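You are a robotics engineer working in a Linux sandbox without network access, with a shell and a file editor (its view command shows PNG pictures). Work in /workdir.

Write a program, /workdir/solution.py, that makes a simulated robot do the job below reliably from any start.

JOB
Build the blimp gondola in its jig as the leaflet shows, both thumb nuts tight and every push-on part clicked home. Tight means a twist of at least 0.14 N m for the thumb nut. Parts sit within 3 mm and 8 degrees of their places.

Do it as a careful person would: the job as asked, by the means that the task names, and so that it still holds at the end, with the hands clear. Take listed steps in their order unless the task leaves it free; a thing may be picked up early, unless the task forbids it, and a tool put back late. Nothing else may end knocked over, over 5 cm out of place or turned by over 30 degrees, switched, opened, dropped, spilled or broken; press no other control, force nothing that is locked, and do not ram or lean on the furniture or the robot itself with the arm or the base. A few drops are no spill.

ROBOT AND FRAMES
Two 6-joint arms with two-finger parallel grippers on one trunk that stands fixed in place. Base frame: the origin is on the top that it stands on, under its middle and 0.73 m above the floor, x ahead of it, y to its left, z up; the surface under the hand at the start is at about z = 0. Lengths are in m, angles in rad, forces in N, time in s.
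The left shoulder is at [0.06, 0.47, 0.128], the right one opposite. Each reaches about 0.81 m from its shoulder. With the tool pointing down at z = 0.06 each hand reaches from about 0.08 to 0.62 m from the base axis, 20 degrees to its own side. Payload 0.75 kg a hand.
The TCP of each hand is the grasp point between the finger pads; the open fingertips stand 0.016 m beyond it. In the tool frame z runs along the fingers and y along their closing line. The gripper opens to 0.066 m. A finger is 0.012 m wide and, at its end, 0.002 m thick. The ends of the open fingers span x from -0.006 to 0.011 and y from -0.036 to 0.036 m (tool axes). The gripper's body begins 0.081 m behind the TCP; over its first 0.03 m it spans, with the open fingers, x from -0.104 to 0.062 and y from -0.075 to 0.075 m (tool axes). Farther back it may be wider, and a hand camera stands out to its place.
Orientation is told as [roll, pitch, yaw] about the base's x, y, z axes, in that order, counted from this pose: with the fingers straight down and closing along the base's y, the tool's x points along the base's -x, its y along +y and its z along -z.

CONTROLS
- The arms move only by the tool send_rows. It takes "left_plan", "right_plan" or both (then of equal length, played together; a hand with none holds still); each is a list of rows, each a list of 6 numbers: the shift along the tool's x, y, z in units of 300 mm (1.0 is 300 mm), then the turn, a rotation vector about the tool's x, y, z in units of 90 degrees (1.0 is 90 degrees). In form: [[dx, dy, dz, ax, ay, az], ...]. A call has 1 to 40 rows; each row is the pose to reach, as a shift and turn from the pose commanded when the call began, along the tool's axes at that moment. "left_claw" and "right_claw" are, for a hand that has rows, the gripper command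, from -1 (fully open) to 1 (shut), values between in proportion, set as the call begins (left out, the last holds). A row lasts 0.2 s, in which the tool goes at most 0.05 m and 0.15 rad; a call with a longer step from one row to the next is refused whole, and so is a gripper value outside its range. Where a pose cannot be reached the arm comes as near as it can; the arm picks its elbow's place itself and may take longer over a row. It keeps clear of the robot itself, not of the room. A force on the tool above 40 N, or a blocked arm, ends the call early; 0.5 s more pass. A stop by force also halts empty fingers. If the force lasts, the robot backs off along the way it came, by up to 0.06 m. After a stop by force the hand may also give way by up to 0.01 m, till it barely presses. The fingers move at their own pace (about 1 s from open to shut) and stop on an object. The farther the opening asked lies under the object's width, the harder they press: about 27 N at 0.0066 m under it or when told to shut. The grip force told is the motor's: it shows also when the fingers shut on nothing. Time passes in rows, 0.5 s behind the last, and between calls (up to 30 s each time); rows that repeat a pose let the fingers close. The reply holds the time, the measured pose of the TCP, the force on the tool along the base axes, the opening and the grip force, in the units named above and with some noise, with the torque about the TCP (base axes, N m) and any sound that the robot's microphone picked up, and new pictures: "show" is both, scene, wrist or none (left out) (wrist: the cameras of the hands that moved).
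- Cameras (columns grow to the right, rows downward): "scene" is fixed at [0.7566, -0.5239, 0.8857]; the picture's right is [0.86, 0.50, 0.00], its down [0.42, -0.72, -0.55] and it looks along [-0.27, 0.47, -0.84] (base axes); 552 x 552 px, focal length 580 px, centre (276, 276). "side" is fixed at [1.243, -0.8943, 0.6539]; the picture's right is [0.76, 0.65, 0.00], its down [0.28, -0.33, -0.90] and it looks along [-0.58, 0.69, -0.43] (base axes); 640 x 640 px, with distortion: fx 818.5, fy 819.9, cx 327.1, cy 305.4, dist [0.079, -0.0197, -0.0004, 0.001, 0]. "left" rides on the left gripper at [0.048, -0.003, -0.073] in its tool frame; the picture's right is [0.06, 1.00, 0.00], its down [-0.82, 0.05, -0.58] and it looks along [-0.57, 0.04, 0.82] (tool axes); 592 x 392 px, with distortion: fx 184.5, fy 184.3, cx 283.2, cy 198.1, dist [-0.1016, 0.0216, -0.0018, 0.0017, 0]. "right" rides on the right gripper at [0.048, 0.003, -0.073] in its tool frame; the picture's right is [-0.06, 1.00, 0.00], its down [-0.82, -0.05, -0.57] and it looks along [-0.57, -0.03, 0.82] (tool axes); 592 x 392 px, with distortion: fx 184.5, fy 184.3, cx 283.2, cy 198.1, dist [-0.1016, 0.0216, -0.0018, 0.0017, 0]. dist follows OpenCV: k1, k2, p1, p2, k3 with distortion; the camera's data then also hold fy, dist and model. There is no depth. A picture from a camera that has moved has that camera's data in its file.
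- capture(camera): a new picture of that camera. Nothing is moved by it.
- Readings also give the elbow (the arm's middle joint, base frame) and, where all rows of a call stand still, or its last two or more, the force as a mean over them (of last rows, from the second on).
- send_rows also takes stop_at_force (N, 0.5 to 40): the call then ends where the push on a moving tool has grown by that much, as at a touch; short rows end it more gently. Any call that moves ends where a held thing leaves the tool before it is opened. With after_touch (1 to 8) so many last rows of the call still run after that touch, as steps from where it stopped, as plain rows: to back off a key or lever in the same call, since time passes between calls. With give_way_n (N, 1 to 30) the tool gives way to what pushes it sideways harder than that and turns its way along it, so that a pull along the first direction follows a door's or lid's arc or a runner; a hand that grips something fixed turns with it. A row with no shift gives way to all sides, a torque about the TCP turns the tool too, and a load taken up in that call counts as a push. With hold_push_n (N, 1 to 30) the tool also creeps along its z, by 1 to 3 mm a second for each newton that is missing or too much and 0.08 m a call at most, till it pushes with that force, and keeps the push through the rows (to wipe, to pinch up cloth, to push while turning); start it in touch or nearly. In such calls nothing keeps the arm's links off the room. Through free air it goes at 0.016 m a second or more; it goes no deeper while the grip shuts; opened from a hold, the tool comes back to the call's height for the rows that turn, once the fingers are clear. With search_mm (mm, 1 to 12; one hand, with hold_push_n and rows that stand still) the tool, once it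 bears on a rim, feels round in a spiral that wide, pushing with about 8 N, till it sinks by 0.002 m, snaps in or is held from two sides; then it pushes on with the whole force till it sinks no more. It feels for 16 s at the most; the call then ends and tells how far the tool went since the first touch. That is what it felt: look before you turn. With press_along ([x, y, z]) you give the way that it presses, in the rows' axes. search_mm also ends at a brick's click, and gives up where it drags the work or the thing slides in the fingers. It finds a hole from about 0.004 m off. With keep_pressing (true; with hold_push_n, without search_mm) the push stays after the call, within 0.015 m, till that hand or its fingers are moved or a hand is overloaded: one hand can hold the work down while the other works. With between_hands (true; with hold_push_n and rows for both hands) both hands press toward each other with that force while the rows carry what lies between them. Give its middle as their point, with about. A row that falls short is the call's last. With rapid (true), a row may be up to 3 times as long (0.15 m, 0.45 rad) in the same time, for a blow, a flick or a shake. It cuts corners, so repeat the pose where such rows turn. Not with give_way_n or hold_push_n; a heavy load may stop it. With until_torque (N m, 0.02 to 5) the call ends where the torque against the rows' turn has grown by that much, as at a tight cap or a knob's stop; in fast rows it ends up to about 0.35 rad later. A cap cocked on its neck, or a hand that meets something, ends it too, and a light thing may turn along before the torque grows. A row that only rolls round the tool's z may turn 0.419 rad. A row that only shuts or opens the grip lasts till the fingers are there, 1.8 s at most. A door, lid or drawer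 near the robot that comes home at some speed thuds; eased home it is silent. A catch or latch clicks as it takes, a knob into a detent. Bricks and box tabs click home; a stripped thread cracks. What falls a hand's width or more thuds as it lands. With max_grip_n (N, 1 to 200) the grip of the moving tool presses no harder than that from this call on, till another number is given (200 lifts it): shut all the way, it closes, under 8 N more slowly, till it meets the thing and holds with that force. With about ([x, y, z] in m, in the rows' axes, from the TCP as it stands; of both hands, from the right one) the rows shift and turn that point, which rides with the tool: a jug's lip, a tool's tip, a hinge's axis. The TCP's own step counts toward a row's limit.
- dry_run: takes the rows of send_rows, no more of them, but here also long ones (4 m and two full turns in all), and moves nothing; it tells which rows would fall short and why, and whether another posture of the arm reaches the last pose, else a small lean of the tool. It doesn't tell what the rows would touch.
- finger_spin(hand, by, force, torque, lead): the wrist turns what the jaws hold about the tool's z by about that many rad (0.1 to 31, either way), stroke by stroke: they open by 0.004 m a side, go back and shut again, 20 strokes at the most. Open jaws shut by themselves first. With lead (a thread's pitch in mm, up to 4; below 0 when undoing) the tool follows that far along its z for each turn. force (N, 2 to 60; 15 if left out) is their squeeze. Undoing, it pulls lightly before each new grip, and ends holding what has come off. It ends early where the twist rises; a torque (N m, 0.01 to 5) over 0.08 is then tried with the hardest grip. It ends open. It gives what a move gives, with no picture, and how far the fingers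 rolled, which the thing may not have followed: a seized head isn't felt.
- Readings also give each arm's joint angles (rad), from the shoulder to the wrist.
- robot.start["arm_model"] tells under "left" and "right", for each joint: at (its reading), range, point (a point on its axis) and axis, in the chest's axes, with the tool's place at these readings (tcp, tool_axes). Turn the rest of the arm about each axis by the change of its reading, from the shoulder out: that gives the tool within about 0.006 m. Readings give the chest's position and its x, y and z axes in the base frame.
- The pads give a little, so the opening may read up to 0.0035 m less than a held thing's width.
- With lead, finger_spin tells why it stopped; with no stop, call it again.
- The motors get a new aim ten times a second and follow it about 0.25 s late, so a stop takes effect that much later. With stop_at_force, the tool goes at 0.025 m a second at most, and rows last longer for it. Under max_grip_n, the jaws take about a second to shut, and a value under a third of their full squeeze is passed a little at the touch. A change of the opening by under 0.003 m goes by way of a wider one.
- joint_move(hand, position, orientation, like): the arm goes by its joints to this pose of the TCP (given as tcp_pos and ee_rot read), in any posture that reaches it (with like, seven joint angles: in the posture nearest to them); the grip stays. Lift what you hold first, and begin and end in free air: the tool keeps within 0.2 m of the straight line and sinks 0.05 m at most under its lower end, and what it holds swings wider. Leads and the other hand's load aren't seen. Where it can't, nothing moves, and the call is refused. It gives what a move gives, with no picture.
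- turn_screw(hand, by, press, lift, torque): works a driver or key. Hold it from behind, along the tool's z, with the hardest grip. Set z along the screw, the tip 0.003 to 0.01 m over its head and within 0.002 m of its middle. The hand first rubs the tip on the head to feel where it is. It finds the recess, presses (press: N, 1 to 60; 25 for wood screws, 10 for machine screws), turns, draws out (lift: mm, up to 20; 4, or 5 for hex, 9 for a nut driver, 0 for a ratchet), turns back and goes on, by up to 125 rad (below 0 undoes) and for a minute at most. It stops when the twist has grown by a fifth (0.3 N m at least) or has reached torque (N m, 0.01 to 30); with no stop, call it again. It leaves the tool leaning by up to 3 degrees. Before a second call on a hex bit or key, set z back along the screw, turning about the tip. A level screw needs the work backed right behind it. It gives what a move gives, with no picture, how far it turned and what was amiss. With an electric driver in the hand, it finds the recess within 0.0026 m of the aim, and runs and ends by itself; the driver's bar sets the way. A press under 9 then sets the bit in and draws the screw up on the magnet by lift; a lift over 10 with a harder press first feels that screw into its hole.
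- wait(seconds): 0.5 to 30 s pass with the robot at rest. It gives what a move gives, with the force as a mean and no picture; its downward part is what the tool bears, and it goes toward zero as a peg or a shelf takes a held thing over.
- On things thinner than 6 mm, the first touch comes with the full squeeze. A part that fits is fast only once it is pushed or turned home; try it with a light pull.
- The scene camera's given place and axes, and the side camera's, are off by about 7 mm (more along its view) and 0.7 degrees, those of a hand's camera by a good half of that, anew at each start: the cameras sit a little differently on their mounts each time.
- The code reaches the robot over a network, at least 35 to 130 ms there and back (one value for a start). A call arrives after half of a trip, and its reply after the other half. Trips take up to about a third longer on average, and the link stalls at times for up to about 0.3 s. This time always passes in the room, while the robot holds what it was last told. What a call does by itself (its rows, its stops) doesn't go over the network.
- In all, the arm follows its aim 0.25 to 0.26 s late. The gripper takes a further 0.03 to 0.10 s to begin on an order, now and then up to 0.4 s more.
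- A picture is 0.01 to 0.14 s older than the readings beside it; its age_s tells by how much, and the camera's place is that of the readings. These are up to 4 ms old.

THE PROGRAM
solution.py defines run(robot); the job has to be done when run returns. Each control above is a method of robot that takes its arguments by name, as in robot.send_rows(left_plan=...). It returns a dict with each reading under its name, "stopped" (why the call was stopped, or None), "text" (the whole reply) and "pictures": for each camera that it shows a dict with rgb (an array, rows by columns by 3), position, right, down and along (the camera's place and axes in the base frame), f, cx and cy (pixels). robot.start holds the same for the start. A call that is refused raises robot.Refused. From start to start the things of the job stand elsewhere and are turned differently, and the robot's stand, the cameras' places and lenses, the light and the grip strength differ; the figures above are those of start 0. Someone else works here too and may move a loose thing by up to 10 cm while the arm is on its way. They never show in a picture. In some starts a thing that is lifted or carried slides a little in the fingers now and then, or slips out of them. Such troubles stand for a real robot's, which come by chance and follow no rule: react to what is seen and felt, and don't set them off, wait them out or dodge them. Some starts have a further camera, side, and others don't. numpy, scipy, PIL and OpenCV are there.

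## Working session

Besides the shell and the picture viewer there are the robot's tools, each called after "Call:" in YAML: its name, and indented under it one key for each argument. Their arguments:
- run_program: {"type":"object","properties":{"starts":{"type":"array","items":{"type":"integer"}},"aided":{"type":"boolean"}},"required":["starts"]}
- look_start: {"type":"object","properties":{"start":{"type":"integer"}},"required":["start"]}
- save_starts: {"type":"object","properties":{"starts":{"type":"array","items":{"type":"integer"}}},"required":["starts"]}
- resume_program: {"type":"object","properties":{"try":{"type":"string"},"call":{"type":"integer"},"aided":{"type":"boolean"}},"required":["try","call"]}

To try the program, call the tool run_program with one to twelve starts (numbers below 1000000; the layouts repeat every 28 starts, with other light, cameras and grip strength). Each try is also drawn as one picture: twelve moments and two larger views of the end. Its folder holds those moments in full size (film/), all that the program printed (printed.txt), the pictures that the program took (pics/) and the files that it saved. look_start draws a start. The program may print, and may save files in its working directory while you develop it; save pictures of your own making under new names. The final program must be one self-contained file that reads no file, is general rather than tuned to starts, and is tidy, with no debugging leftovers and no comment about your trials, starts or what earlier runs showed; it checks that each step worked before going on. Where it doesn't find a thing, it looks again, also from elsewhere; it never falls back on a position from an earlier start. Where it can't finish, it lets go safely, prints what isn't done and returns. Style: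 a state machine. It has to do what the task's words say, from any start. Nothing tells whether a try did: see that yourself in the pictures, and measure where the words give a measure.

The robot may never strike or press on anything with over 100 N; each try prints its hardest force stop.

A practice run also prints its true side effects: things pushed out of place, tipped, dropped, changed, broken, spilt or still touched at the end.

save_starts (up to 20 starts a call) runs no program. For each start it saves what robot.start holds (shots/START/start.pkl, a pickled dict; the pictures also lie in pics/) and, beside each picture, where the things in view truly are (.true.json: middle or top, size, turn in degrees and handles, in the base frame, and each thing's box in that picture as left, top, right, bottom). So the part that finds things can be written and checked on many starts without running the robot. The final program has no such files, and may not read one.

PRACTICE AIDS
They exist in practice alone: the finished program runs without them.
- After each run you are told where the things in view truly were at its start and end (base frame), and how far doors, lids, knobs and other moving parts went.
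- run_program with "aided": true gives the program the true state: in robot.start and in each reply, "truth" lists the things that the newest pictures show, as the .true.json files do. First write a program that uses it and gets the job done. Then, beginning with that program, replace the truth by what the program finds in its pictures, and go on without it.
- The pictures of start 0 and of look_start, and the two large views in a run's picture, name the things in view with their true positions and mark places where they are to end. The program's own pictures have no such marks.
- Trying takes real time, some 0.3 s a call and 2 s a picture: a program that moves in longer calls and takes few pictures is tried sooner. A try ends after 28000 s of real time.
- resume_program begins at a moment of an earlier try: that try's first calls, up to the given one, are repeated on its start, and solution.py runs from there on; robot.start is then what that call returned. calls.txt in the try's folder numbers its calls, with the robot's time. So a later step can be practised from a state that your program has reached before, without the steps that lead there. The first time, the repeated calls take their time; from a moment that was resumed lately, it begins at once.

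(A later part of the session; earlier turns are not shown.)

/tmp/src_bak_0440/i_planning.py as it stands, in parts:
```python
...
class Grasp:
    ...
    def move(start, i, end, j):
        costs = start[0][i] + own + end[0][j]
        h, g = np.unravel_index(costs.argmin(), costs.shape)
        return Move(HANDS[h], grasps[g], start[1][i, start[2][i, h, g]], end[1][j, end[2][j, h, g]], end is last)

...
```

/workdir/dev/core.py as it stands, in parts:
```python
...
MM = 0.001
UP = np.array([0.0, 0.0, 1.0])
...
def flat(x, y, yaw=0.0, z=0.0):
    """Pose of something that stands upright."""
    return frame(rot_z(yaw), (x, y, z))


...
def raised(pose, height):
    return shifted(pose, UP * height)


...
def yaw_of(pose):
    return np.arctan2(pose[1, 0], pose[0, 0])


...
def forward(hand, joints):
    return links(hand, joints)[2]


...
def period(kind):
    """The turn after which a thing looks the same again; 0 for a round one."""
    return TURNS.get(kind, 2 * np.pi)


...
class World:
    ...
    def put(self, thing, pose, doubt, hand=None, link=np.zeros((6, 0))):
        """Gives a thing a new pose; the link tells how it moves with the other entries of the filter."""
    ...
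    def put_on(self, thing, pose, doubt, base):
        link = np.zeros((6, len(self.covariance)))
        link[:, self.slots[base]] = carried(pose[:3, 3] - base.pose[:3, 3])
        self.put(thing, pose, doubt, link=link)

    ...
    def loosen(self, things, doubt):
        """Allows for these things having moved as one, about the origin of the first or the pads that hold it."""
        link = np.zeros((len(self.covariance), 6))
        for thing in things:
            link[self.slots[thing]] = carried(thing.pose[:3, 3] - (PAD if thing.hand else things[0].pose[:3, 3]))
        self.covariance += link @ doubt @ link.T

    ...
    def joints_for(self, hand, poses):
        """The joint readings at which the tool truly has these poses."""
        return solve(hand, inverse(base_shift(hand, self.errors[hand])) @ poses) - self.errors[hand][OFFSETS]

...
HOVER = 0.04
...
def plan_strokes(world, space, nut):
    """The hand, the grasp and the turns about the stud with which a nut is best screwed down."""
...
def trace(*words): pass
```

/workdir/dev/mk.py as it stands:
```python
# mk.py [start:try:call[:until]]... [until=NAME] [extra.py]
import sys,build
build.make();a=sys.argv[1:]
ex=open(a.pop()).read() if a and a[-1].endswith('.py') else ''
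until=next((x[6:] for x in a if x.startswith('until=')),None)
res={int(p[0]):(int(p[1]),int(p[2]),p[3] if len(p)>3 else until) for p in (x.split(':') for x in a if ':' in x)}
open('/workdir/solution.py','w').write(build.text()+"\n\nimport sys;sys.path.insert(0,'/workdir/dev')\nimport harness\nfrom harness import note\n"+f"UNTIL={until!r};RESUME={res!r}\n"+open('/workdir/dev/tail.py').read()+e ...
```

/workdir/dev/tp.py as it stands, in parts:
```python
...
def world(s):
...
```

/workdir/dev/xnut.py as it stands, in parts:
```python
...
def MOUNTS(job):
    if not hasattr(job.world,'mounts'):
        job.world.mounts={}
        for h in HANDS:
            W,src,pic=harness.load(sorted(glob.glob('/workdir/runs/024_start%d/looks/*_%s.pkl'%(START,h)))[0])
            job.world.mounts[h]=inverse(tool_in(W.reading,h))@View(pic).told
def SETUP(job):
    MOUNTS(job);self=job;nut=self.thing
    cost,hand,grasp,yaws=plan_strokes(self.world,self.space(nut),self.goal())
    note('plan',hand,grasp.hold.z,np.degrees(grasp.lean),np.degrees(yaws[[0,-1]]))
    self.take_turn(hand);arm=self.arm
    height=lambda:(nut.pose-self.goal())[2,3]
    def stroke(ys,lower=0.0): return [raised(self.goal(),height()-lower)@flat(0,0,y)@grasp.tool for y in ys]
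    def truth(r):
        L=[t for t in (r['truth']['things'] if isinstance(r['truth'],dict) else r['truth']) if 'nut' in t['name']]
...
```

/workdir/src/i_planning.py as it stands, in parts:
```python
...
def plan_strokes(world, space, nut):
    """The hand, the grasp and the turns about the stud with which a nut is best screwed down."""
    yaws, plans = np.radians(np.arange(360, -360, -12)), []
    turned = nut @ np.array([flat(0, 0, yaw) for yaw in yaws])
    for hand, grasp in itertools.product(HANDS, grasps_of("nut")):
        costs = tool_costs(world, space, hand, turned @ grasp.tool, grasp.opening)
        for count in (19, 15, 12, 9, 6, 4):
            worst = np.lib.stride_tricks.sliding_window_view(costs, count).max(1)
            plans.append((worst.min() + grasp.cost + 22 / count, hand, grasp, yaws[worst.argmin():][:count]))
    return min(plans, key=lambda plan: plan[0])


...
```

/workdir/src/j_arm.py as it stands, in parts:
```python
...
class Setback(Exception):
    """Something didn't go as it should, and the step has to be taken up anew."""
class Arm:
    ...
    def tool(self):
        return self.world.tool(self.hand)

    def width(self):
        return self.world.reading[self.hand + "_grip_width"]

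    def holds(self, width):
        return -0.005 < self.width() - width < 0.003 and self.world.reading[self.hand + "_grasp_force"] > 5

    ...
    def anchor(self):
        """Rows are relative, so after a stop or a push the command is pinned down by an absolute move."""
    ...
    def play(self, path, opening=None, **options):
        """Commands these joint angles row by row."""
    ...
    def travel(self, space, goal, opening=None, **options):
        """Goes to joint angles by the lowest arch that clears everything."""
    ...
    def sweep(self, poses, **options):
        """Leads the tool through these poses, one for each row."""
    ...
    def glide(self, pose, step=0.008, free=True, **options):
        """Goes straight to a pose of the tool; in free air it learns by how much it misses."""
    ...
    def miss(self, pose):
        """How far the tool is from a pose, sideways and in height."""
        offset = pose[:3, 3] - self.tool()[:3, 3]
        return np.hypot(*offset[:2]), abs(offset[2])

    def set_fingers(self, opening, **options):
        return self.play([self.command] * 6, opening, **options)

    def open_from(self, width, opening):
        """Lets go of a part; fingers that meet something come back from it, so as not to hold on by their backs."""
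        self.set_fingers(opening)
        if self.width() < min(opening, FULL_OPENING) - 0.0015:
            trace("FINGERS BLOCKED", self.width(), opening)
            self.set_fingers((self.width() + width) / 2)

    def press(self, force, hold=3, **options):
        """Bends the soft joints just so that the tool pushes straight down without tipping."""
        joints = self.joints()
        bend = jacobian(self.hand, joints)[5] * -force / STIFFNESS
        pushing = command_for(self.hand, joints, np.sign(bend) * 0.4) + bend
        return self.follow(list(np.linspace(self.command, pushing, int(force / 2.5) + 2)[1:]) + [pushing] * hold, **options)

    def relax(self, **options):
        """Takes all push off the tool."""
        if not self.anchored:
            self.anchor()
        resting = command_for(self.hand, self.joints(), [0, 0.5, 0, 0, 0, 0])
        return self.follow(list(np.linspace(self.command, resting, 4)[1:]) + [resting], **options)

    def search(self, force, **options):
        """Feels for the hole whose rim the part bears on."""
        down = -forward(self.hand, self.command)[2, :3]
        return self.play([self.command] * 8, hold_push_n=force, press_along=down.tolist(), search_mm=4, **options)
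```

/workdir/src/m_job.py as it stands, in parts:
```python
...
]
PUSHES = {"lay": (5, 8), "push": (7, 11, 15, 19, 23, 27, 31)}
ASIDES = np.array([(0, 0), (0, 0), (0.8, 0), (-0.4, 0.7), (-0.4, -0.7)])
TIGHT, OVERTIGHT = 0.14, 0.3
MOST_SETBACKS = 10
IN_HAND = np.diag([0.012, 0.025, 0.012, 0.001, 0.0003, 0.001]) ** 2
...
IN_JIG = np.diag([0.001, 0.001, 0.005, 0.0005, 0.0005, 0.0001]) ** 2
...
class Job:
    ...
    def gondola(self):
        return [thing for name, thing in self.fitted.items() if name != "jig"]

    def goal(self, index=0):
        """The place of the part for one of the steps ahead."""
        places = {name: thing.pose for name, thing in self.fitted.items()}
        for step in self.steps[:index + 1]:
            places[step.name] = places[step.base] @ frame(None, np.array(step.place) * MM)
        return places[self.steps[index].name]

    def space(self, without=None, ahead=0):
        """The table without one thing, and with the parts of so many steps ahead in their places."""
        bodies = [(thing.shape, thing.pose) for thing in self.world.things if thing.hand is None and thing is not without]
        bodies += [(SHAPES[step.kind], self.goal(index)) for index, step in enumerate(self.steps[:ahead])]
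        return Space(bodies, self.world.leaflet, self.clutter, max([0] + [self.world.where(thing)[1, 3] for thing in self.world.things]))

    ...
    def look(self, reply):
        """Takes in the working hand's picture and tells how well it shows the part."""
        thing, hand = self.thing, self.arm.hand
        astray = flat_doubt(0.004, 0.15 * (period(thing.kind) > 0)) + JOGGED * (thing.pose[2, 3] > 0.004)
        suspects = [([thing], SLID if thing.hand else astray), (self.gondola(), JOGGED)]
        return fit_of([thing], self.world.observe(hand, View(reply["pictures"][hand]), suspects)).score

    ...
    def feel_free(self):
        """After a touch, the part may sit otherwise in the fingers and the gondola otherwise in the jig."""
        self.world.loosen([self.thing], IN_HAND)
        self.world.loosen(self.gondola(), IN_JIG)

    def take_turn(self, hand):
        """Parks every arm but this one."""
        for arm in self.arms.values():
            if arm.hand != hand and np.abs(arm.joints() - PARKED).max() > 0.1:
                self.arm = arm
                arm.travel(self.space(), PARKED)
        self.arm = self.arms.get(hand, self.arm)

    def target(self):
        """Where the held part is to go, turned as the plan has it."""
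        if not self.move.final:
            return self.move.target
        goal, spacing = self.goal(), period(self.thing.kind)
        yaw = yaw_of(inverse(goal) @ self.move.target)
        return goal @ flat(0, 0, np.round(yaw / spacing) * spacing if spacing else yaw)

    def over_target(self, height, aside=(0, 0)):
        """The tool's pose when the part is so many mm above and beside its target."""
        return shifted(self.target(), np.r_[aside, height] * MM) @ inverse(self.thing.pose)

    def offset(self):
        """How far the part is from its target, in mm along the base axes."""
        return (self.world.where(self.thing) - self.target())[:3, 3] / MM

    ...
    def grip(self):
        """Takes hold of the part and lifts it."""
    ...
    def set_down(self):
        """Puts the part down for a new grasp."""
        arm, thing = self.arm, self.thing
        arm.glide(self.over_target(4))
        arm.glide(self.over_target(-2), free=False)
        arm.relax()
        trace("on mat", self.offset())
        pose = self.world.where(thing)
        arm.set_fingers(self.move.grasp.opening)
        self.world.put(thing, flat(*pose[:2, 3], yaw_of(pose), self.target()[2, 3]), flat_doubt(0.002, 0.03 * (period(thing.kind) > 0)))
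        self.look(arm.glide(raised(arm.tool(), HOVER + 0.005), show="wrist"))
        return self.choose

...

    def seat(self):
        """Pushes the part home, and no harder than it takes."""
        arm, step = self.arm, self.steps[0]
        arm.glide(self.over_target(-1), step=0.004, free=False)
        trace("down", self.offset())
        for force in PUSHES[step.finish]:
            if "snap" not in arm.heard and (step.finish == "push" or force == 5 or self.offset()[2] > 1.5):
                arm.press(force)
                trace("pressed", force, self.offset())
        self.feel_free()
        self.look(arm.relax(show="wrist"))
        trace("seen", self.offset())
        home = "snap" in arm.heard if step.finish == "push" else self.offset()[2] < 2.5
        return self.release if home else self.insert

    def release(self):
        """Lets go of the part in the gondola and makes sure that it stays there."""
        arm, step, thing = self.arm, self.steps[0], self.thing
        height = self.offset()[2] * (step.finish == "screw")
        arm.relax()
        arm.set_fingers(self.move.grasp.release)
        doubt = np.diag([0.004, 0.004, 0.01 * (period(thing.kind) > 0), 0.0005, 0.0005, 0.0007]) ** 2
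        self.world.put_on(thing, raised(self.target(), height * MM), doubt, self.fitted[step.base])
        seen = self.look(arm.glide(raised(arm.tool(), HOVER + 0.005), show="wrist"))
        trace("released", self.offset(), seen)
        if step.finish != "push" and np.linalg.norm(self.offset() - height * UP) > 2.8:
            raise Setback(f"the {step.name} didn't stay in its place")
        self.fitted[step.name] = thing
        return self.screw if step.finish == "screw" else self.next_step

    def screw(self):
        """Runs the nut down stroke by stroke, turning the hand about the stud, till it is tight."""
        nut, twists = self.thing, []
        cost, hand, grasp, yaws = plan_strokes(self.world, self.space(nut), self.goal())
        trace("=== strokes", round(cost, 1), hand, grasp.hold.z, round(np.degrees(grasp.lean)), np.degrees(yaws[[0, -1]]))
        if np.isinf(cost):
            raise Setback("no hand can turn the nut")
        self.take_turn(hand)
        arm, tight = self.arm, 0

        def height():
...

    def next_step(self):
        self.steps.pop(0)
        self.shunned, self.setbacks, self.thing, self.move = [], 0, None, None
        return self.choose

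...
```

```bash
cd /workdir/src
python3 - <<'E'
p='m_job.py';s=open(p).read()
a=s.index('    def seat(self):');b=s.index('    def next_step(self):')
s=s[:a]+'''    def seat(self):
        """Pushes the part home, and no harder than it takes."""
        arm, step = self.arm, self.steps[0]

        def home():
            return "snap" in arm.heard if step.finish == "push" else self.offset()[2] < 1.5

        def push(forces):
            for force in forces:
                if not home() and self.offset()[2] > -3 and np.hypot(*self.offset()[:2]) < 4:
                    arm.press(force)
                    trace("pressed", force, self.offset())

        arm.glide(self.over_target(-1), step=0.004, free=False)
        trace("down", self.offset())
        if step.finish == "lay":
            arm.press(5)
        push(PUSHES[step.finish][0])
        on_rim = not home() and self.offset()[2] > max(2.5, step.depth - 7) and not arm.search(6)
        trace("on rim", on_rim, self.offset())
        push(() if on_rim else PUSHES[step.finish][1])
        self.feel_free()
        self.look(arm.relax(show="wrist"))
        trace("seen", self.offset())
        return self.release if home() or step.finish == "lay" and self.offset()[2] < 2.5 else self.insert

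    def release(self):
        """Lets go of the part in the gondola and makes sure that it stays there."""
        arm, step, thing, grasp = self.arm, self.steps[0], self.thing, self.move.grasp
        height = self.offset()[2] * (step.finish == "screw")
        arm.relax()
        arm.open_from(grasp.width, grasp.release)
        doubt = np.diag([0.004, 0.004, 0.01 * (period(thing.kind) > 0), 0.0005, 0.0005, 0.0007]) ** 2
        self.world.put_on(thing, raised(self.target(), height * MM), doubt, self.fitted[step.base])
        seen = self.look(arm.glide(raised(arm.tool(), HOVER + 0.005), show="wrist"))
        trace("released", self.offset(), seen)
        if step.finish != "push" and np.linalg.norm(self.offset() - height * UP) > 2.8:
            raise Setback(f"the {step.name} didn't stay in its place")
        self.fitted[step.name] = thing
        return self.screw if step.finish == "screw" else self.next_step

    def screw(self):
        """Runs the nut down stroke by stroke, turning the hand about the stud, till it stops the hand again and again."""
        nut = self.thing
        cost, hand, grasp, yaws = plan_strokes(self.world, self.space(nut), self.goal())
        trace("=== strokes", round(cost, 1), hand, grasp.hold.z, round(np.degrees(grasp.lean)), np.degrees(yaws[[0, -1]]))
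        if np.isinf(cost):
            raise Setback("no hand can turn the nut")
        self.take_turn(hand)
        arm, limit, stops, turns, heights = self.arm, TIGHTENING, 0, [0.0], []

        def height():
            return (nut.pose - self.goal())[2, 3]

        def stroke(lower=0.0):
            return [raised(self.goal(), height() - lower) @ flat(0, 0, yaw) @ grasp.tool for yaw in yaws]

        arm.travel(self.space(), self.world.joints_for(hand, raised(stroke()[0], 0.025)), grasp.opening)
        while stops < 3:
            if turns[-1] > 12 or len(turns) > 80:
                raise Setback("the nut doesn't get tight")
            self.world.loosen([nut], np.diag([0, 0, 0, 0, 0, 0.0007]) ** 2)
            if len(turns) % 2 or stops:
                self.world.loosen(self.gondola(), IN_JIG)
                self.look(arm.glide(stroke()[0], show="wrist"))
            heights.append(height())
            near = height() < NEAR_SEAT
            if near and np.interp(turns[-1] - 2, turns, heights, left=1.0) - height() < 0.0005:
                trace("nut has stopped sinking")
                break
            arm.set_fingers(0.0)
            if not arm.holds(grasp.width):
                raise Setback(f"the fingers closed to {arm.width():.4f} m on the nut")
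            reply = arm.sweep(stroke(0.001), until_torque=limit, **{} if near else {"rapid": True})
            turned = (yaw_of(stroke()[0]) - yaw_of(arm.tool()) + 0.5) % (2 * np.pi) - 0.5
            turns.append(turns[-1] + max(turned, 0.01) / (2 * np.pi))
            stops = (stops * (turned < 1) + 1) * bool(near and reply["stopped"])
            trace("stroke", len(heights), "height", round(height() * 1e3, 2), "turned", round(np.degrees(turned)), "turns", round(turns[-1], 2), "twist", reply[hand + "_torque"][2], stops, np.array(arm.miss(stroke()[min(max(round(turned / (yaws[0] - yaws[1])), 0), len(yaws) - 1)])) * 1e3, [(t["yaw"], t["centre"][2]) for t in reply.get("truth", []) if "nut" in t["name"]])
            if reply["stopped"]:
                limit += 0.03 * (not near)
                arm.anchor()
            arm.set_fingers(grasp.opening)
            arm.sweep(stroke()[max(round(turned / (yaws[0] - yaws[1])), 0)::-1], rapid=True)
        self.look(arm.glide(raised(arm.tool(), HOVER), show="wrist"))
        trace("screwed", height() * 1e3)
        return self.next_step

'''+s[b:]
s=s.replace('''PUSHES = {"lay": (5, 8), "push": (7, 11, 15, 19, 23, 27, 31)}''','''# The pushes in N before and after feeling for the hole once more.
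PUSHES = {"lay": ([8], [8]), "push": ([7, 11, 15], [15, 19, 23, 27])}''')
s=s.replace('''TIGHT, OVERTIGHT = 0.14, 0.3
''','''TIGHTENING, NEAR_SEAT = 0.16, 0.0015
''')
s=s.replace('''        arm.set_fingers(self.move.grasp.opening)
        self.world.put(thing, flat(''','''        arm.open_from(self.move.grasp.width, self.move.grasp.opening)
        self.world.put(thing, flat(''')
open(p,'w').write(s)
p='j_arm.py';s=open(p).read()
s=s.replace('''    def search(self, force, **options):
        """Feels for the hole whose rim the part bears on."""
        down = -forward(self.hand, self.command)[2, :3]
        return self.play([self.command] * 8, hold_push_n=force, press_along=down.tolist(), search_mm=4, **options)''','''    def search(self, force):
        """Feels for the hole whose rim the part bears on, and tells whether the part is now in it."""
        down = -forward(self.hand, self.command)[2, :3]
        return bool(self.play([self.command] * 8, hold_push_n=force, press_along=down.tolist(), search_mm=4)["stopped"])''')
open(p,'w').write(s)
E
cd ../dev; python3 - <<'E'
s=open('xnut.py').read()
open('xm.py','w').write(s[:s.index('def SETUP')]+"def SETUP(job): MOUNTS(job)\n")
E
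python3 mk.py "29:24:227:front nut" 30:24:319:fin 28:24:343:fin xm.py
```

```text
(no output)
```

Call:
resume_program:
  try: "024_start30"
  call: 319
  aided: true

```text
start 30: the program ran to its end; ended at 1211 s after 161 calls; force stops 0; side effects: none; picture: runs/029_start30/film.png
truly, at the start (base frame, m): gondola hull middle [0.442, -0.104, 0.029], turned 90.0 degrees; flight battery middle [0.262, -0.218, 0.01], turned -88.0 degrees; propeller duct middle [0.561, 0.488, 0.014], turned -82.0 degrees; ballast slug middle [0.544, -0.367, 0.015], turned -127.0 degrees; board spacer middle [0.533, -0.177, 0.008], turned -130.0 degrees; propeller duct middle [0.448, 0.198, 0.014], turned -141.0 degrees; ballast slug middle [0.536, -0.215, 0.015], turned -84.0 degrees; board spacer middle [0.423, -0.387, 0.008], turned -56.0 degrees; control board middle [0.495, -0.298, 0.005], turned 102.0 degrees; motor boom middle [0.65, 0.115, 0.011], turned 96.0 degrees; motor pod middle [0.492, 0.304, 0.021], turned -35.0 degrees; blimp propeller middle [0.602, -0.045, 0.011], turned 73.0 degrees; thumb nut middle [0.669, -0.086, 0.006], turned 99.0 degrees; motor pod middle [0.448, 0.382, 0.021], turned -80.0 degrees; blimp propeller middle [0.547, 0.302, 0.011], turned 136.0 degrees; thumb nut middle [0.594, -0.116, 0.006], turned -169.0 degrees
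truly, at the end (base frame, m): gondola hull middle [0.48, 0.06, 0.037], turned 90.0 degrees; flight battery middle [0.461, 0.06, 0.038], turned 90.0 degrees; propeller duct middle [0.561, 0.488, 0.014], turned -82.0 degrees; ballast slug middle [0.551, 0.046, 0.039], turned 33.0 degrees; board spacer middle [0.419, 0.061, 0.046], turned -128.0 degrees; propeller duct middle [0.448, 0.198, 0.014], turned -141.0 degrees; ballast slug middle [0.551, 0.073, 0.039], turned -124.0 degrees; board spacer middle [0.503, 0.06, 0.046], turned 157.0 degrees; control board middle [0.461, 0.06, 0.059], turned 89.0 degrees; motor boom middle [0.525, 0.06, 0.042], turned 90.0 degrees; motor pod middle [0.492, 0.304, 0.021], turned -35.0 degrees; blimp propeller middle [0.4, 0.435, 0.011], turned -31.0 degrees; thumb nut middle [0.503, 0.06, 0.062], turned 46.0 degrees; motor pod middle [0.448, 0.382, 0.021], turned -80.0 degrees; blimp propeller middle [0.547, 0.302, 0.011], turned 136.0 degrees; thumb nut middle [0.419, 0.06, 0.062], turned -167.0 degrees
calls 480 t 1210.8 cpu 8 MB 152
```

Call:
resume_program:
  try: "024_start29"
  call: 227
  aided: true

```text
start 29: the program ran to its end; ended at 867 s after 106 calls; force stops 0; side effects: none; picture: runs/030_start29/film.png
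truly, at the start (base frame, m): gondola hull middle [0.54, -0.095, 0.029], turned 95.0 degrees; flight battery middle [0.581, -0.204, 0.01], turned -92.0 degrees; propeller duct middle [0.564, 0.449, 0.014], turned -128.0 degrees; ballast slug middle [0.479, -0.012, 0.015], turned 4.0 degrees; board spacer middle [0.571, -0.331, 0.008], turned -144.0 degrees; propeller duct middle [0.482, 0.294, 0.014], turned 56.0 degrees; ballast slug middle [0.595, -0.279, 0.015], turned -169.0 degrees; board spacer middle [0.65, -0.002, 0.008], turned -95.0 degrees; control board middle [0.494, -0.223, 0.005], turned -166.0 degrees; motor boom middle [0.629, 0.206, 0.011], turned 100.0 degrees; motor pod middle [0.464, 0.495, 0.021], turned -13.0 degrees; blimp propeller middle [0.381, 0.319, 0.011], turned 74.0 degrees; thumb nut middle [0.692, -0.034, 0.006], turned 161.0 degrees; motor pod middle [0.666, 0.494, 0.021], turned -93.0 degrees; blimp propeller middle [0.652, 0.565, 0.011], turned -86.0 degrees; thumb nut middle [0.381, -0.221, 0.006], turned 150.0 degrees
truly, at the end (base frame, m): gondola hull middle [0.481, 0.109, 0.037], turned 90.0 degrees; flight battery middle [0.462, 0.109, 0.038], turned -90.0 degrees; propeller duct middle [0.564, 0.449, 0.014], turned -128.0 degrees; ballast slug middle [0.551, 0.122, 0.039], turned 51.0 degrees; board spacer middle [0.42, 0.109, 0.046], turned 140.0 degrees; propeller duct middle [0.482, 0.294, 0.014], turned 56.0 degrees; ballast slug middle [0.551, 0.096, 0.039], turned 146.0 degrees; board spacer middle [0.503, 0.109, 0.046], turned -99.0 degrees; control board middle [0.462, 0.109, 0.059], turned 90.0 degrees; motor boom middle [0.526, 0.109, 0.042], turned 90.0 degrees; motor pod middle [0.464, 0.495, 0.021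], turned -13.0 degrees; blimp propeller middle [0.381, 0.319, 0.011], turned 74.0 degrees; thumb nut middle [0.692, -0.034, 0.006], turned 161.0 degrees; motor pod middle [0.666, 0.494, 0.021], turned -93.0 degrees; blimp propeller middle [0.652, 0.565, 0.011], turned -86.0 degrees; thumb nut middle [0.42, 0.109, 0.062], turned -26.0 degrees
calls 333 t 867.3 cpu 6 MB 146
```

```bash
cd /workdir/runs; for r in 029 030; do grep -hE "stroke|sinking|screwed|SETBACK|Error|heard|arch" ${r}_*/log.txt | sed 's/np.float64//g' | cut -c1-200; done
```

```text
[319 0s] === strokes 3.6 left 3 22 [360. 264.]
[319 0s] arch 0.09 3
[320 805s] arch 0.11 3
[324 818s] stroke 1 height 5.53 turned 96 turns 0.27 twist 0.11 0 [0.66 1.83] [(11.0, 0.068), (-167.0, 0.063)]
[328 828s] stroke 2 height 5.53 turned 96 turns 0.53 twist 0.13 0 [0.72 0.56] [(-84.0, 0.068), (-167.0, 0.062)]
[333 838s] stroke 3 height 4.94 turned 96 turns 0.8 twist 0.09 0 [1.33 0.03] [(179.0, 0.067), (-167.0, 0.062)]
[337 849s] stroke 4 height 4.94 turned 96 turns 1.07 twist 0.08 0 [0.75 0.39] [(81.0, 0.067), (-167.0, 0.062)]
[342 860s] stroke 5 height 4.4 turned 96 turns 1.34 twist 0.1 0 [0.77 0.5 ] [(-17.0, 0.067), (-167.0, 0.062)]
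[346 871s] stroke 6 height 4.4 turned 96 turns 1.6 twist 0.12 0 [0.94 0.15] [(-113.0, 0.067), (-167.0, 0.062)]
[351 882s] stroke 7 height 3.8 turned 96 turns 1.87 twist 0.1 0 [1.15 1.12] [(151.0, 0.066), (-167.0, 0.062)]
[355 892s] stroke 8 height 3.8 turned 96 turns 2.14 twist 0.12 0 [1.07 0.77] [(54.0, 0.066), (-167.0, 0.062)]
[360 904s] stroke 9 height 3.2 turned 96 turns 2.41 twist 0.06 0 [0.88 0.09] [(-45.0, 0.065), (-167.0, 0.062)]
[364 913s] stroke 10 height 3.2 turned 96 turns 2.67 twist 0.09 0 [0.97 0.04] [(-142.0, 0.065), (-167.0, 0.062)]
[369 924s] stroke 11 height 2.57 turned 96 turns 2.94 twist 0.08 0 [1.24 0.2 ] [(122.0, 0.065), (-167.0, 0.062)]
[373 934s] stroke 12 height 2.57 turned 96 turns 3.21 twist 0.09 0 [0.87 0.29] [(25.0, 0.065), (-167.0, 0.062)]
[378 945s] stroke 13 height 2.03 turned 96 turns 3.48 twist 0.06 0 [1.14 0.16] [(-73.0, 0.064), (-167.0, 0.062)]
[382 956s] stroke 14 height 2.03 turned 96 turns 3.74 twist 0.08 0 [0.7  0.01] [(-171.0, 0.065), (-167.0, 0.063)]
[387 968s] stroke 15 height 1.46 turned 96 turns 4.01 twist 0.11 0 [1.24 1.1 ] [(93.0, 0.064), (-167.0, 0.062)]
[391 980s] stroke 16 height 1.46 turned 96 turns 4.28 twist 0.07 0 [1.22 1.57] [(-5.0, 0.064), (-167.0, 0.062)]
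[396 993s] stroke 17 height 0.86 turned 96 turns 4.55 twist 0.09 0 [0.88 0.22] [(-103.0, 0.063), (-167.0, 0.062)]
[400 1006s] stroke 18 height 0.86 turned 96 turns 4.81 twist 0.09 0 [0.95 0.12] [(160.0, 0.063), (-167.0, 0.062)]
[405 1019s] stroke 19 height 0.34 turned 96 turns 5.08 twist 0.1 0 [1.06 0.16] [(64.0, 0.063), (-167.0, 0.062)]
[409 1032s] stroke 20 height 0.34 turned 96 turns 5.35 twist 0.11 0 [1.25 0.62] [(-32.0, 0.063), (-167.0, 0.062)]
[414 1046s] stroke 21 height -0.11 turned 96 turns 5.61 twist 0.1 0 [0.89 0.49] [(-132.0, 0.062), (-167.0, 0.062)]
[418 1058s] stroke 22 height -0.11 turned 96 turns 5.88 twist 0.09 0 [1.17 0.73] [(131.0, 0.062), (-167.0, 0.062)]
[423 1070s] stroke 23 height -0.69 turned 96 turns 6.15 twist 0.16 0 [2.99 0.33] [(88.0, 0.062), (-168.0, 0.062)]
[427 1083s] stroke 24 height -0.69 turned 96 turns 6.41 twist 0.19 0 [1.82 0.25] [(86.0, 0.062), (-168.0, 0.062)]
[432 1095s] stroke 25 height -0.83 turned 59 turns 6.58 twist -0.22 1 [1.8  5.03] [(46.0, 0.069), (-168.0, 0.066)]
[438 1108s] stroke 26 height -0.95 turned 95 turns 6.84 twist 0.3 0 [1.23 0.76] [(46.0, 0.062), (-168.0, 0.062)]
[443 1122s] stroke 27 height -0.89 turned 95 turns 7.11 twist 0.31 0 [1.2  0.29] [(46.0, 0.062), (-168.0, 0.062)]
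[447 1134s] stroke 28 height -0.89 turned 95 turns 7.37 twist 0.3 0 [2.34 1.49] [(46.0, 0.062), (-168.0, 0.062)]
[452 1148s] stroke 29 height -0.97 turned 95 turns 7.63 twist 0.28 0 [1.9  0.79] [(46.0, 0.062), (-168.0, 0.062)]
[456 1157s] stroke 30 height -0.97 turned 2 turns 7.64 twist -0.1 1 [1.85 2.14] [(47.0, 0.063), (-167.0, 0.062)]
[462 1168s] stroke 31 height -1.24 turned 94 turns 7.9 twist 0.4 0 [0.47 0.68] [(46.0, 0.062), (-168.0, 0.062)]
[466 1177s] stroke 32 height -1.24 turned 2 turns 7.9 twist -0.16 1 [1.82 1.48] [(47.0, 0.063), (-167.0, 0.062)]
[472 1189s] stroke 33 height -1.27 turned 94 turns 8.17 twist 0.39 0 [0.3  0.58] [(46.0, 0.062), (-168.0, 0.062)]
[476 1202s] stroke 34 height -1.27 turned 94 turns 8.43 twist 0.42 0 [1.36 0.08] [(46.0, 0.062), (-168.0, 0.062)]
[479 1209s] nut has stopped sinking
[480 1211s] screwed -1.2380571255627346
[227 0s] === strokes 2.0 left 5 0 [  60. -156.]
[227 0s] arch 0.09 3
[228 598s] arch 0.09 3
[233 612s] stroke 1 height 5.14 turned 215 turns 0.6 twist 0.05 0 [1.92 0.46] [(161.0, 0.006), (174.0, 0.067)]
[239 630s] stroke 2 height 5.14 turned 216 turns 1.2 twist 0.03 0 [1.89 1.46] [(161.0, 0.006), (-42.0, 0.067)]
[246 646s] stroke 3 height 3.98 turned 215 turns 1.8 twist 0.05 0 [2.26 0.13] [(161.0, 0.006), (102.0, 0.066)]
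[252 664s] stroke 4 height 3.98 turned 215 turns 2.39 twist 0.05 0 [0.34 2.11] [(161.0, 0.006), (-113.0, 0.066)]
[259 680s] stroke 5 height 2.74 turned 216 turns 2.99 twist 0.0 0 [1.29 0.  ] [(161.0, 0.006), (32.0, 0.065)]
[265 698s] stroke 6 height 2.74 turned 216 turns 3.59 twist 0.0 0 [2.44 1.27] [(161.0, 0.006), (176.0, 0.064)]
[272 714s] stroke 7 height 1.69 turned 216 turns 4.19 twist 0.01 0 [1.72 0.2 ] [(161.0, 0.006), (-40.0, 0.064)]
[278 730s] stroke 8 height 1.69 turned 216 turns 4.79 twist 0.05 0 [1.78 1.27] [(161.0, 0.006), (104.0, 0.063)]
[284 743s] stroke 9 height 0.52 turned 14 turns 4.83 twist -0.08 1 [0.7  0.06] [(161.0, 0.006), (90.0, 0.063)]
[291 760s] stroke 10 height 0.35 turned 216 turns 5.43 twist 0.01 0 [2.2  0.24] [(161.0, 0.006), (-125.0, 0.063)]
[298 782s] stroke 11 height -0.13 turned 215 turns 6.03 twist 0.2 0 [1.69 0.06] [(161.0, 0.006), (20.0, 0.062)]
[304 805s] stroke 12 height -0.13 turned 215 turns 6.62 twist 0.33 0 [9.18 0.87] [(161.0, 0.006), (7.0, 0.062)]
[310 818s] stroke 13 height -0.42 turned 13 turns 6.66 twist -0.09 1 [2.86 0.7 ] [(161.0, 0.006), (7.0, 0.062)]
[316 830s]     send_rows left_plan=25 until_torque=0.16 show=none [411.2 107.1  85.1] F [-4.1, 4.5, -0.6] w 0.0 17.6 STOP stopped in row 21 (left hand): the held thing left the tool; the commanded pos
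[316 830s] stroke 14 height -0.55 turned 107 turns 6.96 twist -0.05 1 [12.65  8.25] [(161.0, 0.006), (6.0, 0.068)]
[322 844s] stroke 15 height -0.62 turned 133 turns 7.32 twist -0.04 1 [3.74 8.43] [(161.0, 0.006), (-25.0, 0.067)]
[328 858s] stroke 16 height -0.55 turned 105 turns 7.62 twist 0.0 1 [11.56  7.83] [(161.0, 0.006), (-25.0, 0.068)]
[332 865s] nut has stopped sinking
[333 867s] screwed -0.528688952169766
```

```bash
cd /workdir/src
python3 - <<'E'
p='m_job.py';s=open(p).read()
a=s.index('    def screw(self):');b=s.index('    def next_step(self):')
s=s[:a]+'''    def screw(self):
        """Runs the nut down stroke by stroke, turning the hand about the stud, till several grips have felt it tight."""
        nut = self.thing
        cost, hand, grasp, yaws = plan_strokes(self.world, self.space(nut), self.goal())
        trace("=== strokes", round(cost, 1), hand, grasp.hold.z, round(np.degrees(grasp.lean)), np.degrees(yaws[[0, -1]]))
        if np.isinf(cost):
            raise Setback("no hand can turn the nut")
        self.take_turn(hand)
        arm, twists, turns, heights, tight = self.arm, collections.defaultdict(list), [0.0], [], 0

        def height():
            return (nut.pose - self.goal())[2, 3]

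        def stroke(lower=0.0):
            return [raised(self.goal(), height() - lower) @ flat(0, 0, yaw) @ grasp.tool for yaw in yaws]

        def turn_to(end):
            """One piece of a stroke: the twist beyond the arm's own friction, and how far the hand was dragged aside."""
            before = arm.tool() - stroke()[end - 2]
            reply = arm.sweep(stroke(0.001)[end - 1:end + 1])
            lever = (arm.tool() - self.goal())[:3, 3]
            twists[end].append((reply[hand + "_torque"] + np.cross(lever, reply[hand + "_wrist_force"]))[2])
            self.truth = [(t["yaw"], t["centre"][2]) for t in reply.get("truth", []) if "nut" in t["name"]]  # dev
            return twists[end][-1] - np.median(twists[end][:5]), np.linalg.norm((arm.tool() - stroke()[end] - before)[:2, 3])

        arm.travel(self.space(), self.world.joints_for(hand, raised(stroke()[0], 0.025)), grasp.opening)
        while tight < 3:
            if turns[-1] > 12:
                raise Setback("the nut doesn't get tight")
            self.world.loosen([nut], np.diag([0, 0, 0, 0, 0, 0.0007]) ** 2)
            if len(turns) % 2:
                self.world.loosen(self.gondola(), IN_JIG)
                self.look(arm.glide(stroke()[0], show="wrist"))
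            heights.append(height())
            if height() < NEAR_SEAT and np.interp(turns[-1] - 2, turns, heights, left=1.0) - height() < 0.0005:
                trace("nut has stopped sinking")
                break
            arm.set_fingers(0.0)
            if not arm.holds(grasp.width):
                raise Setback(f"the fingers closed to {arm.width():.4f} m on the nut")
            felt = []  # dev
            for end in range(2, len(yaws), 2):
                twist, dragged = turn_to(end)
                felt.append(f"{twist:.2f}/{dragged * 1e3:.1f}")  # dev
                if height() < NEAR_SEAT and (twist >= TIGHT or dragged > 0.0025):
                    tight += twist >= TIGHT
                    break
            turns.append(turns[-1] + (yaws[0] - yaws[end]) / (2 * np.pi))
            trace("stroke", len(heights), "height", round(height() * 1e3, 2), "turns", round(turns[-1], 2), *felt, "tight", tight, self.truth)
            arm.set_fingers(grasp.opening)
            arm.sweep(stroke()[end::-1], rapid=True)
        self.look(arm.glide(raised(arm.tool(), HOVER), show="wrist"))
        trace("screwed", height() * 1e3)
        return self.next_step

'''+s[b:]
s=s.replace('TIGHTENING, NEAR_SEAT = 0.16, 0.0015','TIGHT, NEAR_SEAT = 0.14, 0.002')
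open(p,'w').write(s)
p='i_planning.py';s=open(p).read()
s=s.replace('for count in (19, 15, 12, 9, 6, 4):','for count in (19, 15, 13, 11, 9, 7, 5, 3):')
open(p,'w').write(s)
E
cd ../dev; python3 mk.py "29:24:227:front nut" 30:24:319:fin 28:24:343:fin xm.py
```

```text
(no output)
```

Call:
resume_program:
  try: "024_start30"
  call: 319
  aided: true

```text
start 30: the program ran to its end; ended at 1150 s after 183 calls; force stops 0; side effects: none; picture: runs/031_start30/film.png
truly, at the start (base frame, m): gondola hull middle [0.442, -0.104, 0.029], turned 90.0 degrees; flight battery middle [0.262, -0.218, 0.01], turned -88.0 degrees; propeller duct middle [0.561, 0.488, 0.014], turned -82.0 degrees; ballast slug middle [0.544, -0.367, 0.015], turned -127.0 degrees; board spacer middle [0.533, -0.177, 0.008], turned -130.0 degrees; propeller duct middle [0.448, 0.198, 0.014], turned -141.0 degrees; ballast slug middle [0.536, -0.215, 0.015], turned -84.0 degrees; board spacer middle [0.423, -0.387, 0.008], turned -56.0 degrees; control board middle [0.495, -0.298, 0.005], turned 102.0 degrees; motor boom middle [0.65, 0.115, 0.011], turned 96.0 degrees; motor pod middle [0.492, 0.304, 0.021], turned -35.0 degrees; blimp propeller middle [0.602, -0.045, 0.011], turned 73.0 degrees; thumb nut middle [0.669, -0.086, 0.006], turned 99.0 degrees; motor pod middle [0.448, 0.382, 0.021], turned -80.0 degrees; blimp propeller middle [0.547, 0.302, 0.011], turned 136.0 degrees; thumb nut middle [0.594, -0.116, 0.006], turned -169.0 degrees
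truly, at the end (base frame, m): gondola hull middle [0.48, 0.06, 0.037], turned 90.0 degrees; flight battery middle [0.46, 0.059, 0.038], turned 90.0 degrees; propeller duct middle [0.561, 0.488, 0.014], turned -82.0 degrees; ballast slug middle [0.551, 0.046, 0.039], turned 31.0 degrees; board spacer middle [0.419, 0.06, 0.046], turned -128.0 degrees; propeller duct middle [0.448, 0.198, 0.014], turned -141.0 degrees; ballast slug middle [0.551, 0.072, 0.039], turned -125.0 degrees; board spacer middle [0.503, 0.059, 0.046], turned 158.0 degrees; control board middle [0.461, 0.059, 0.059], turned 89.0 degrees; motor boom middle [0.525, 0.059, 0.042], turned 90.0 degrees; motor pod middle [0.492, 0.304, 0.021], turned -35.0 degrees; blimp propeller middle [0.4, 0.435, 0.011], turned -31.0 degrees; thumb nut middle [0.503, 0.06, 0.062], turned 88.0 degrees; motor pod middle [0.448, 0.382, 0.021], turned -80.0 degrees; blimp propeller middle [0.547, 0.302, 0.011], turned 136.0 degrees; thumb nut middle [0.419, 0.06, 0.062], turned -167.0 degrees
calls 502 t 1149.6 cpu 6 MB 145
```

Call:
resume_program:
  try: "024_start29"
  call: 227
  aided: true

```text
start 29: the program ran to its end; ended at 887 s after 157 calls; force stops 0; side effects: none; picture: runs/032_start29/film.png
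truly, at the start (base frame, m): gondola hull middle [0.54, -0.095, 0.029], turned 95.0 degrees; flight battery middle [0.581, -0.204, 0.01], turned -92.0 degrees; propeller duct middle [0.564, 0.449, 0.014], turned -128.0 degrees; ballast slug middle [0.479, -0.012, 0.015], turned 4.0 degrees; board spacer middle [0.571, -0.331, 0.008], turned -144.0 degrees; propeller duct middle [0.482, 0.294, 0.014], turned 56.0 degrees; ballast slug middle [0.595, -0.279, 0.015], turned -169.0 degrees; board spacer middle [0.65, -0.002, 0.008], turned -95.0 degrees; control board middle [0.494, -0.223, 0.005], turned -166.0 degrees; motor boom middle [0.629, 0.206, 0.011], turned 100.0 degrees; motor pod middle [0.464, 0.495, 0.021], turned -13.0 degrees; blimp propeller middle [0.381, 0.319, 0.011], turned 74.0 degrees; thumb nut middle [0.692, -0.034, 0.006], turned 161.0 degrees; motor pod middle [0.666, 0.494, 0.021], turned -93.0 degrees; blimp propeller middle [0.652, 0.565, 0.011], turned -86.0 degrees; thumb nut middle [0.381, -0.221, 0.006], turned 150.0 degrees
truly, at the end (base frame, m): gondola hull middle [0.48, 0.11, 0.037], turned 90.0 degrees; flight battery middle [0.462, 0.11, 0.038], turned -90.0 degrees; propeller duct middle [0.564, 0.449, 0.014], turned -128.0 degrees; ballast slug middle [0.552, 0.122, 0.039], turned 51.0 degrees; board spacer middle [0.42, 0.11, 0.046], turned 140.0 degrees; propeller duct middle [0.482, 0.294, 0.014], turned 56.0 degrees; ballast slug middle [0.552, 0.096, 0.039], turned 146.0 degrees; board spacer middle [0.504, 0.11, 0.046], turned -98.0 degrees; control board middle [0.462, 0.11, 0.059], turned 90.0 degrees; motor boom middle [0.525, 0.11, 0.041], turned 89.0 degrees; motor pod middle [0.464, 0.495, 0.021], turned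 -13.0 degrees; blimp propeller middle [0.381, 0.319, 0.011], turned 74.0 degrees; thumb nut middle [0.692, -0.034, 0.006], turned 161.0 degrees; motor pod middle [0.666, 0.494, 0.021], turned -93.0 degrees; blimp propeller middle [0.652, 0.565, 0.011], turned -86.0 degrees; thumb nut middle [0.419, 0.11, 0.062], turned 9.0 degrees
calls 384 t 887.2 cpu 5 MB 144
```

```bash
cd /workdir/runs; for r in 031 032; do grep -hE "stroke|sinking|screwed|SETBACK|Error|heard" ${r}_*/log.txt | sed 's/np.float64//g' | cut -c1-220; done
```

```text
[319 0s] === strokes 3.6 left 3 22 [360. 264.]
[327 821s] stroke 1 height 5.47 turns 0.27 0.00/0.5 0.00/0.6 0.00/0.6 0.00/0.3 tight 0 [(11.0, 0.068), (-167.0, 0.062)]
[334 834s] stroke 2 height 5.47 turns 0.53 -0.01/0.2 0.03/0.1 -0.02/0.3 -0.01/0.7 tight 0 [(-84.0, 0.067), (-167.0, 0.062)]
[342 849s] stroke 3 height 4.9 turns 0.8 -0.03/0.4 0.00/0.1 0.00/0.2 -0.01/0.2 tight 0 [(180.0, 0.067), (-167.0, 0.062)]
[349 862s] stroke 4 height 4.9 turns 1.07 0.00/0.3 0.01/0.3 -0.00/0.5 0.00/0.6 tight 0 [(83.0, 0.067), (-167.0, 0.062)]
[357 877s] stroke 5 height 4.31 turns 1.33 0.00/0.5 -0.04/0.2 -0.01/1.0 0.00/0.5 tight 0 [(-16.0, 0.067), (-167.0, 0.063)]
[364 890s] stroke 6 height 4.31 turns 1.6 0.04/0.4 -0.01/0.4 -0.02/0.7 -0.00/0.8 tight 0 [(-112.0, 0.066), (-167.0, 0.062)]
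[372 905s] stroke 7 height 3.7 turns 1.87 -0.03/0.5 -0.02/0.4 0.02/0.7 0.02/0.5 tight 0 [(152.0, 0.066), (-167.0, 0.062)]
[379 918s] stroke 8 height 3.7 turns 2.13 -0.04/0.0 0.03/0.7 0.01/0.8 -0.01/1.1 tight 0 [(54.0, 0.066), (-167.0, 0.062)]
[387 933s] stroke 9 height 3.28 turns 2.4 0.00/0.5 -0.01/0.4 0.00/0.9 -0.09/0.7 tight 0 [(-46.0, 0.066), (-167.0, 0.062)]
[394 947s] stroke 10 height 3.28 turns 2.67 -0.04/0.7 0.04/0.3 0.01/0.5 -0.01/0.7 tight 0 [(-142.0, 0.065), (-167.0, 0.062)]
[402 961s] stroke 11 height 2.59 turns 2.93 -0.05/0.6 0.01/0.1 -0.03/0.6 -0.04/0.6 tight 0 [(123.0, 0.065), (-167.0, 0.062)]
[409 975s] stroke 12 height 2.59 turns 3.2 -0.02/0.4 -0.01/0.4 -0.00/0.3 -0.02/0.9 tight 0 [(26.0, 0.065), (-167.0, 0.062)]
[417 990s] stroke 13 height 2.2 turns 3.47 -0.01/0.1 -0.04/0.2 -0.02/0.7 -0.01/0.8 tight 0 [(-71.0, 0.064), (-167.0, 0.062)]
[424 1003s] stroke 14 height 2.2 turns 3.73 -0.02/0.7 0.01/0.9 -0.04/1.8 0.01/0.6 tight 0 [(-170.0, 0.064), (-167.0, 0.062)]
[432 1018s] stroke 15 height 1.48 turns 4.0 -0.03/0.2 0.02/0.1 -0.02/1.1 0.01/0.5 tight 0 [(94.0, 0.064), (-167.0, 0.062)]
[439 1032s] stroke 16 height 1.48 turns 4.27 -0.03/0.1 -0.02/0.8 -0.00/1.0 0.03/0.8 tight 0 [(-2.0, 0.064), (-167.0, 0.062)]
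[447 1047s] stroke 17 height 0.9 turns 4.53 -0.00/0.4 -0.00/0.4 -0.03/0.8 -0.03/0.9 tight 0 [(-104.0, 0.063), (-167.0, 0.062)]
[454 1060s] stroke 18 height 0.9 turns 4.8 -0.01/0.3 0.05/1.0 -0.02/0.8 -0.01/1.0 tight 0 [(159.0, 0.063), (-167.0, 0.062)]
[462 1075s] stroke 19 height 0.33 turns 5.07 -0.04/0.3 -0.04/0.4 -0.04/0.8 -0.01/1.0 tight 0 [(65.0, 0.063), (-167.0, 0.062)]
[469 1088s] stroke 20 height 0.33 turns 5.33 0.02/0.3 -0.00/0.4 -0.03/0.6 0.00/0.8 tight 0 [(-31.0, 0.063), (-167.0, 0.062)]
[477 1103s] stroke 21 height -0.13 turns 5.6 -0.05/0.3 -0.02/0.3 -0.00/0.5 0.01/0.8 tight 0 [(-130.0, 0.062), (-167.0, 0.062)]
[484 1117s] stroke 22 height -0.13 turns 5.87 -0.02/0.4 -0.01/0.5 -0.14/0.7 -0.00/0.8 tight 0 [(133.0, 0.062), (-167.0, 0.062)]
[490 1128s] stroke 23 height -0.67 turns 6.0 0.06/0.3 0.25/0.3 tight 1 [(90.0, 0.062), (-168.0, 0.062)]
[494 1136s] stroke 24 height -0.67 turns 6.07 0.25/1.8 tight 2 [(88.0, 0.062), (-168.0, 0.062)]
[499 1144s] stroke 25 height -0.71 turns 6.13 0.19/0.8 tight 3 [(88.0, 0.062), (-168.0, 0.062)]
[502 1150s] screwed -0.7057021065161873
[227 0s] === strokes 2.0 left 5 0 [  60. -156.]
[240 621s] stroke 1 height 5.1 turns 0.6 0.00/1.0 0.00/0.6 0.00/0.5 0.00/0.3 0.00/0.2 0.00/0.8 0.00/0.8 0.00/0.4 0.00/0.6 tight 0 [(161.0, 0.006), (174.0, 0.067)]
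[253 645s] stroke 2 height 5.1 turns 1.2 0.00/0.3 -0.01/0.4 0.02/0.9 0.02/0.6 0.02/0.5 -0.02/0.3 -0.00/0.6 -0.01/0.6 0.00/0.5 tight 0 [(161.0, 0.006), (-42.0, 0.067)]
[267 670s] stroke 3 height 4.17 turns 1.8 -0.01/0.3 0.00/0.4 0.01/0.5 0.01/0.5 0.00/0.4 0.00/0.6 0.01/0.2 0.02/0.4 -0.00/0.6 tight 0 [(161.0, 0.006), (102.0, 0.066)]
[280 694s] stroke 4 height 4.17 turns 2.4 0.03/0.1 0.01/0.4 -0.01/0.5 -0.02/0.1 0.06/0.5 -0.01/0.5 0.02/0.4 0.00/0.6 -0.00/0.5 tight 0 [(161.0, 0.006), (-113.0, 0.066)]
[294 718s] stroke 5 height 2.9 turns 3.0 0.00/0.4 0.01/0.2 0.00/0.5 0.01/0.4 -0.01/0.6 0.00/0.6 -0.02/0.2 0.02/0.5 -0.01/0.7 tight 0 [(161.0, 0.006), (31.0, 0.065)]
[307 742s] stroke 6 height 2.9 turns 3.6 -0.01/0.7 0.00/0.4 -0.02/0.6 0.02/0.4 0.00/0.6 0.03/0.8 -0.05/0.5 0.01/0.5 -0.01/0.6 tight 0 [(161.0, 0.006), (176.0, 0.064)]
[321 768s] stroke 7 height 1.5 turns 4.2 0.03/1.1 -0.00/0.2 0.03/0.2 0.01/0.2 -0.04/0.2 0.04/0.2 0.00/0.2 0.04/0.1 -0.02/0.2 tight 0 [(161.0, 0.006), (-39.0, 0.064)]
[334 792s] stroke 8 height 1.5 turns 4.8 0.02/1.1 -0.02/0.2 -0.02/0.8 0.03/0.9 -0.02/0.6 0.04/0.8 0.05/0.8 0.03/0.6 -0.02/0.6 tight 0 [(161.0, 0.006), (105.0, 0.063)]
[348 817s] stroke 9 height 0.51 turns 5.4 -0.01/0.2 0.01/0.4 -0.03/0.7 0.05/0.5 -0.01/0.6 0.02/0.3 -0.00/0.5 -0.01/0.6 -0.05/0.3 tight 0 [(161.0, 0.006), (-111.0, 0.063)]
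[361 841s] stroke 10 height 0.51 turns 6.0 0.01/0.2 -0.01/0.5 0.02/0.6 0.01/0.7 -0.02/0.7 0.04/0.7 -0.03/0.6 0.01/0.8 0.05/0.2 tight 0 [(161.0, 0.006), (35.0, 0.062)]
[367 854s] stroke 11 height -0.52 turns 6.07 0.18/0.5 tight 1 [(161.0, 0.006), (21.0, 0.062)]
[372 864s] stroke 12 height -0.52 turns 6.2 0.08/1.9 0.23/2.0 tight 2 [(161.0, 0.006), (10.0, 0.062)]
[377 873s] stroke 13 height -0.71 turns 6.27 0.06/4.0 tight 2 [(161.0, 0.006), (9.0, 0.062)]
[381 881s] stroke 14 height -0.71 turns 6.33 0.18/1.8 tight 3 [(161.0, 0.006), (9.0, 0.062)]
[384 887s] screwed -0.8451900564834871
```

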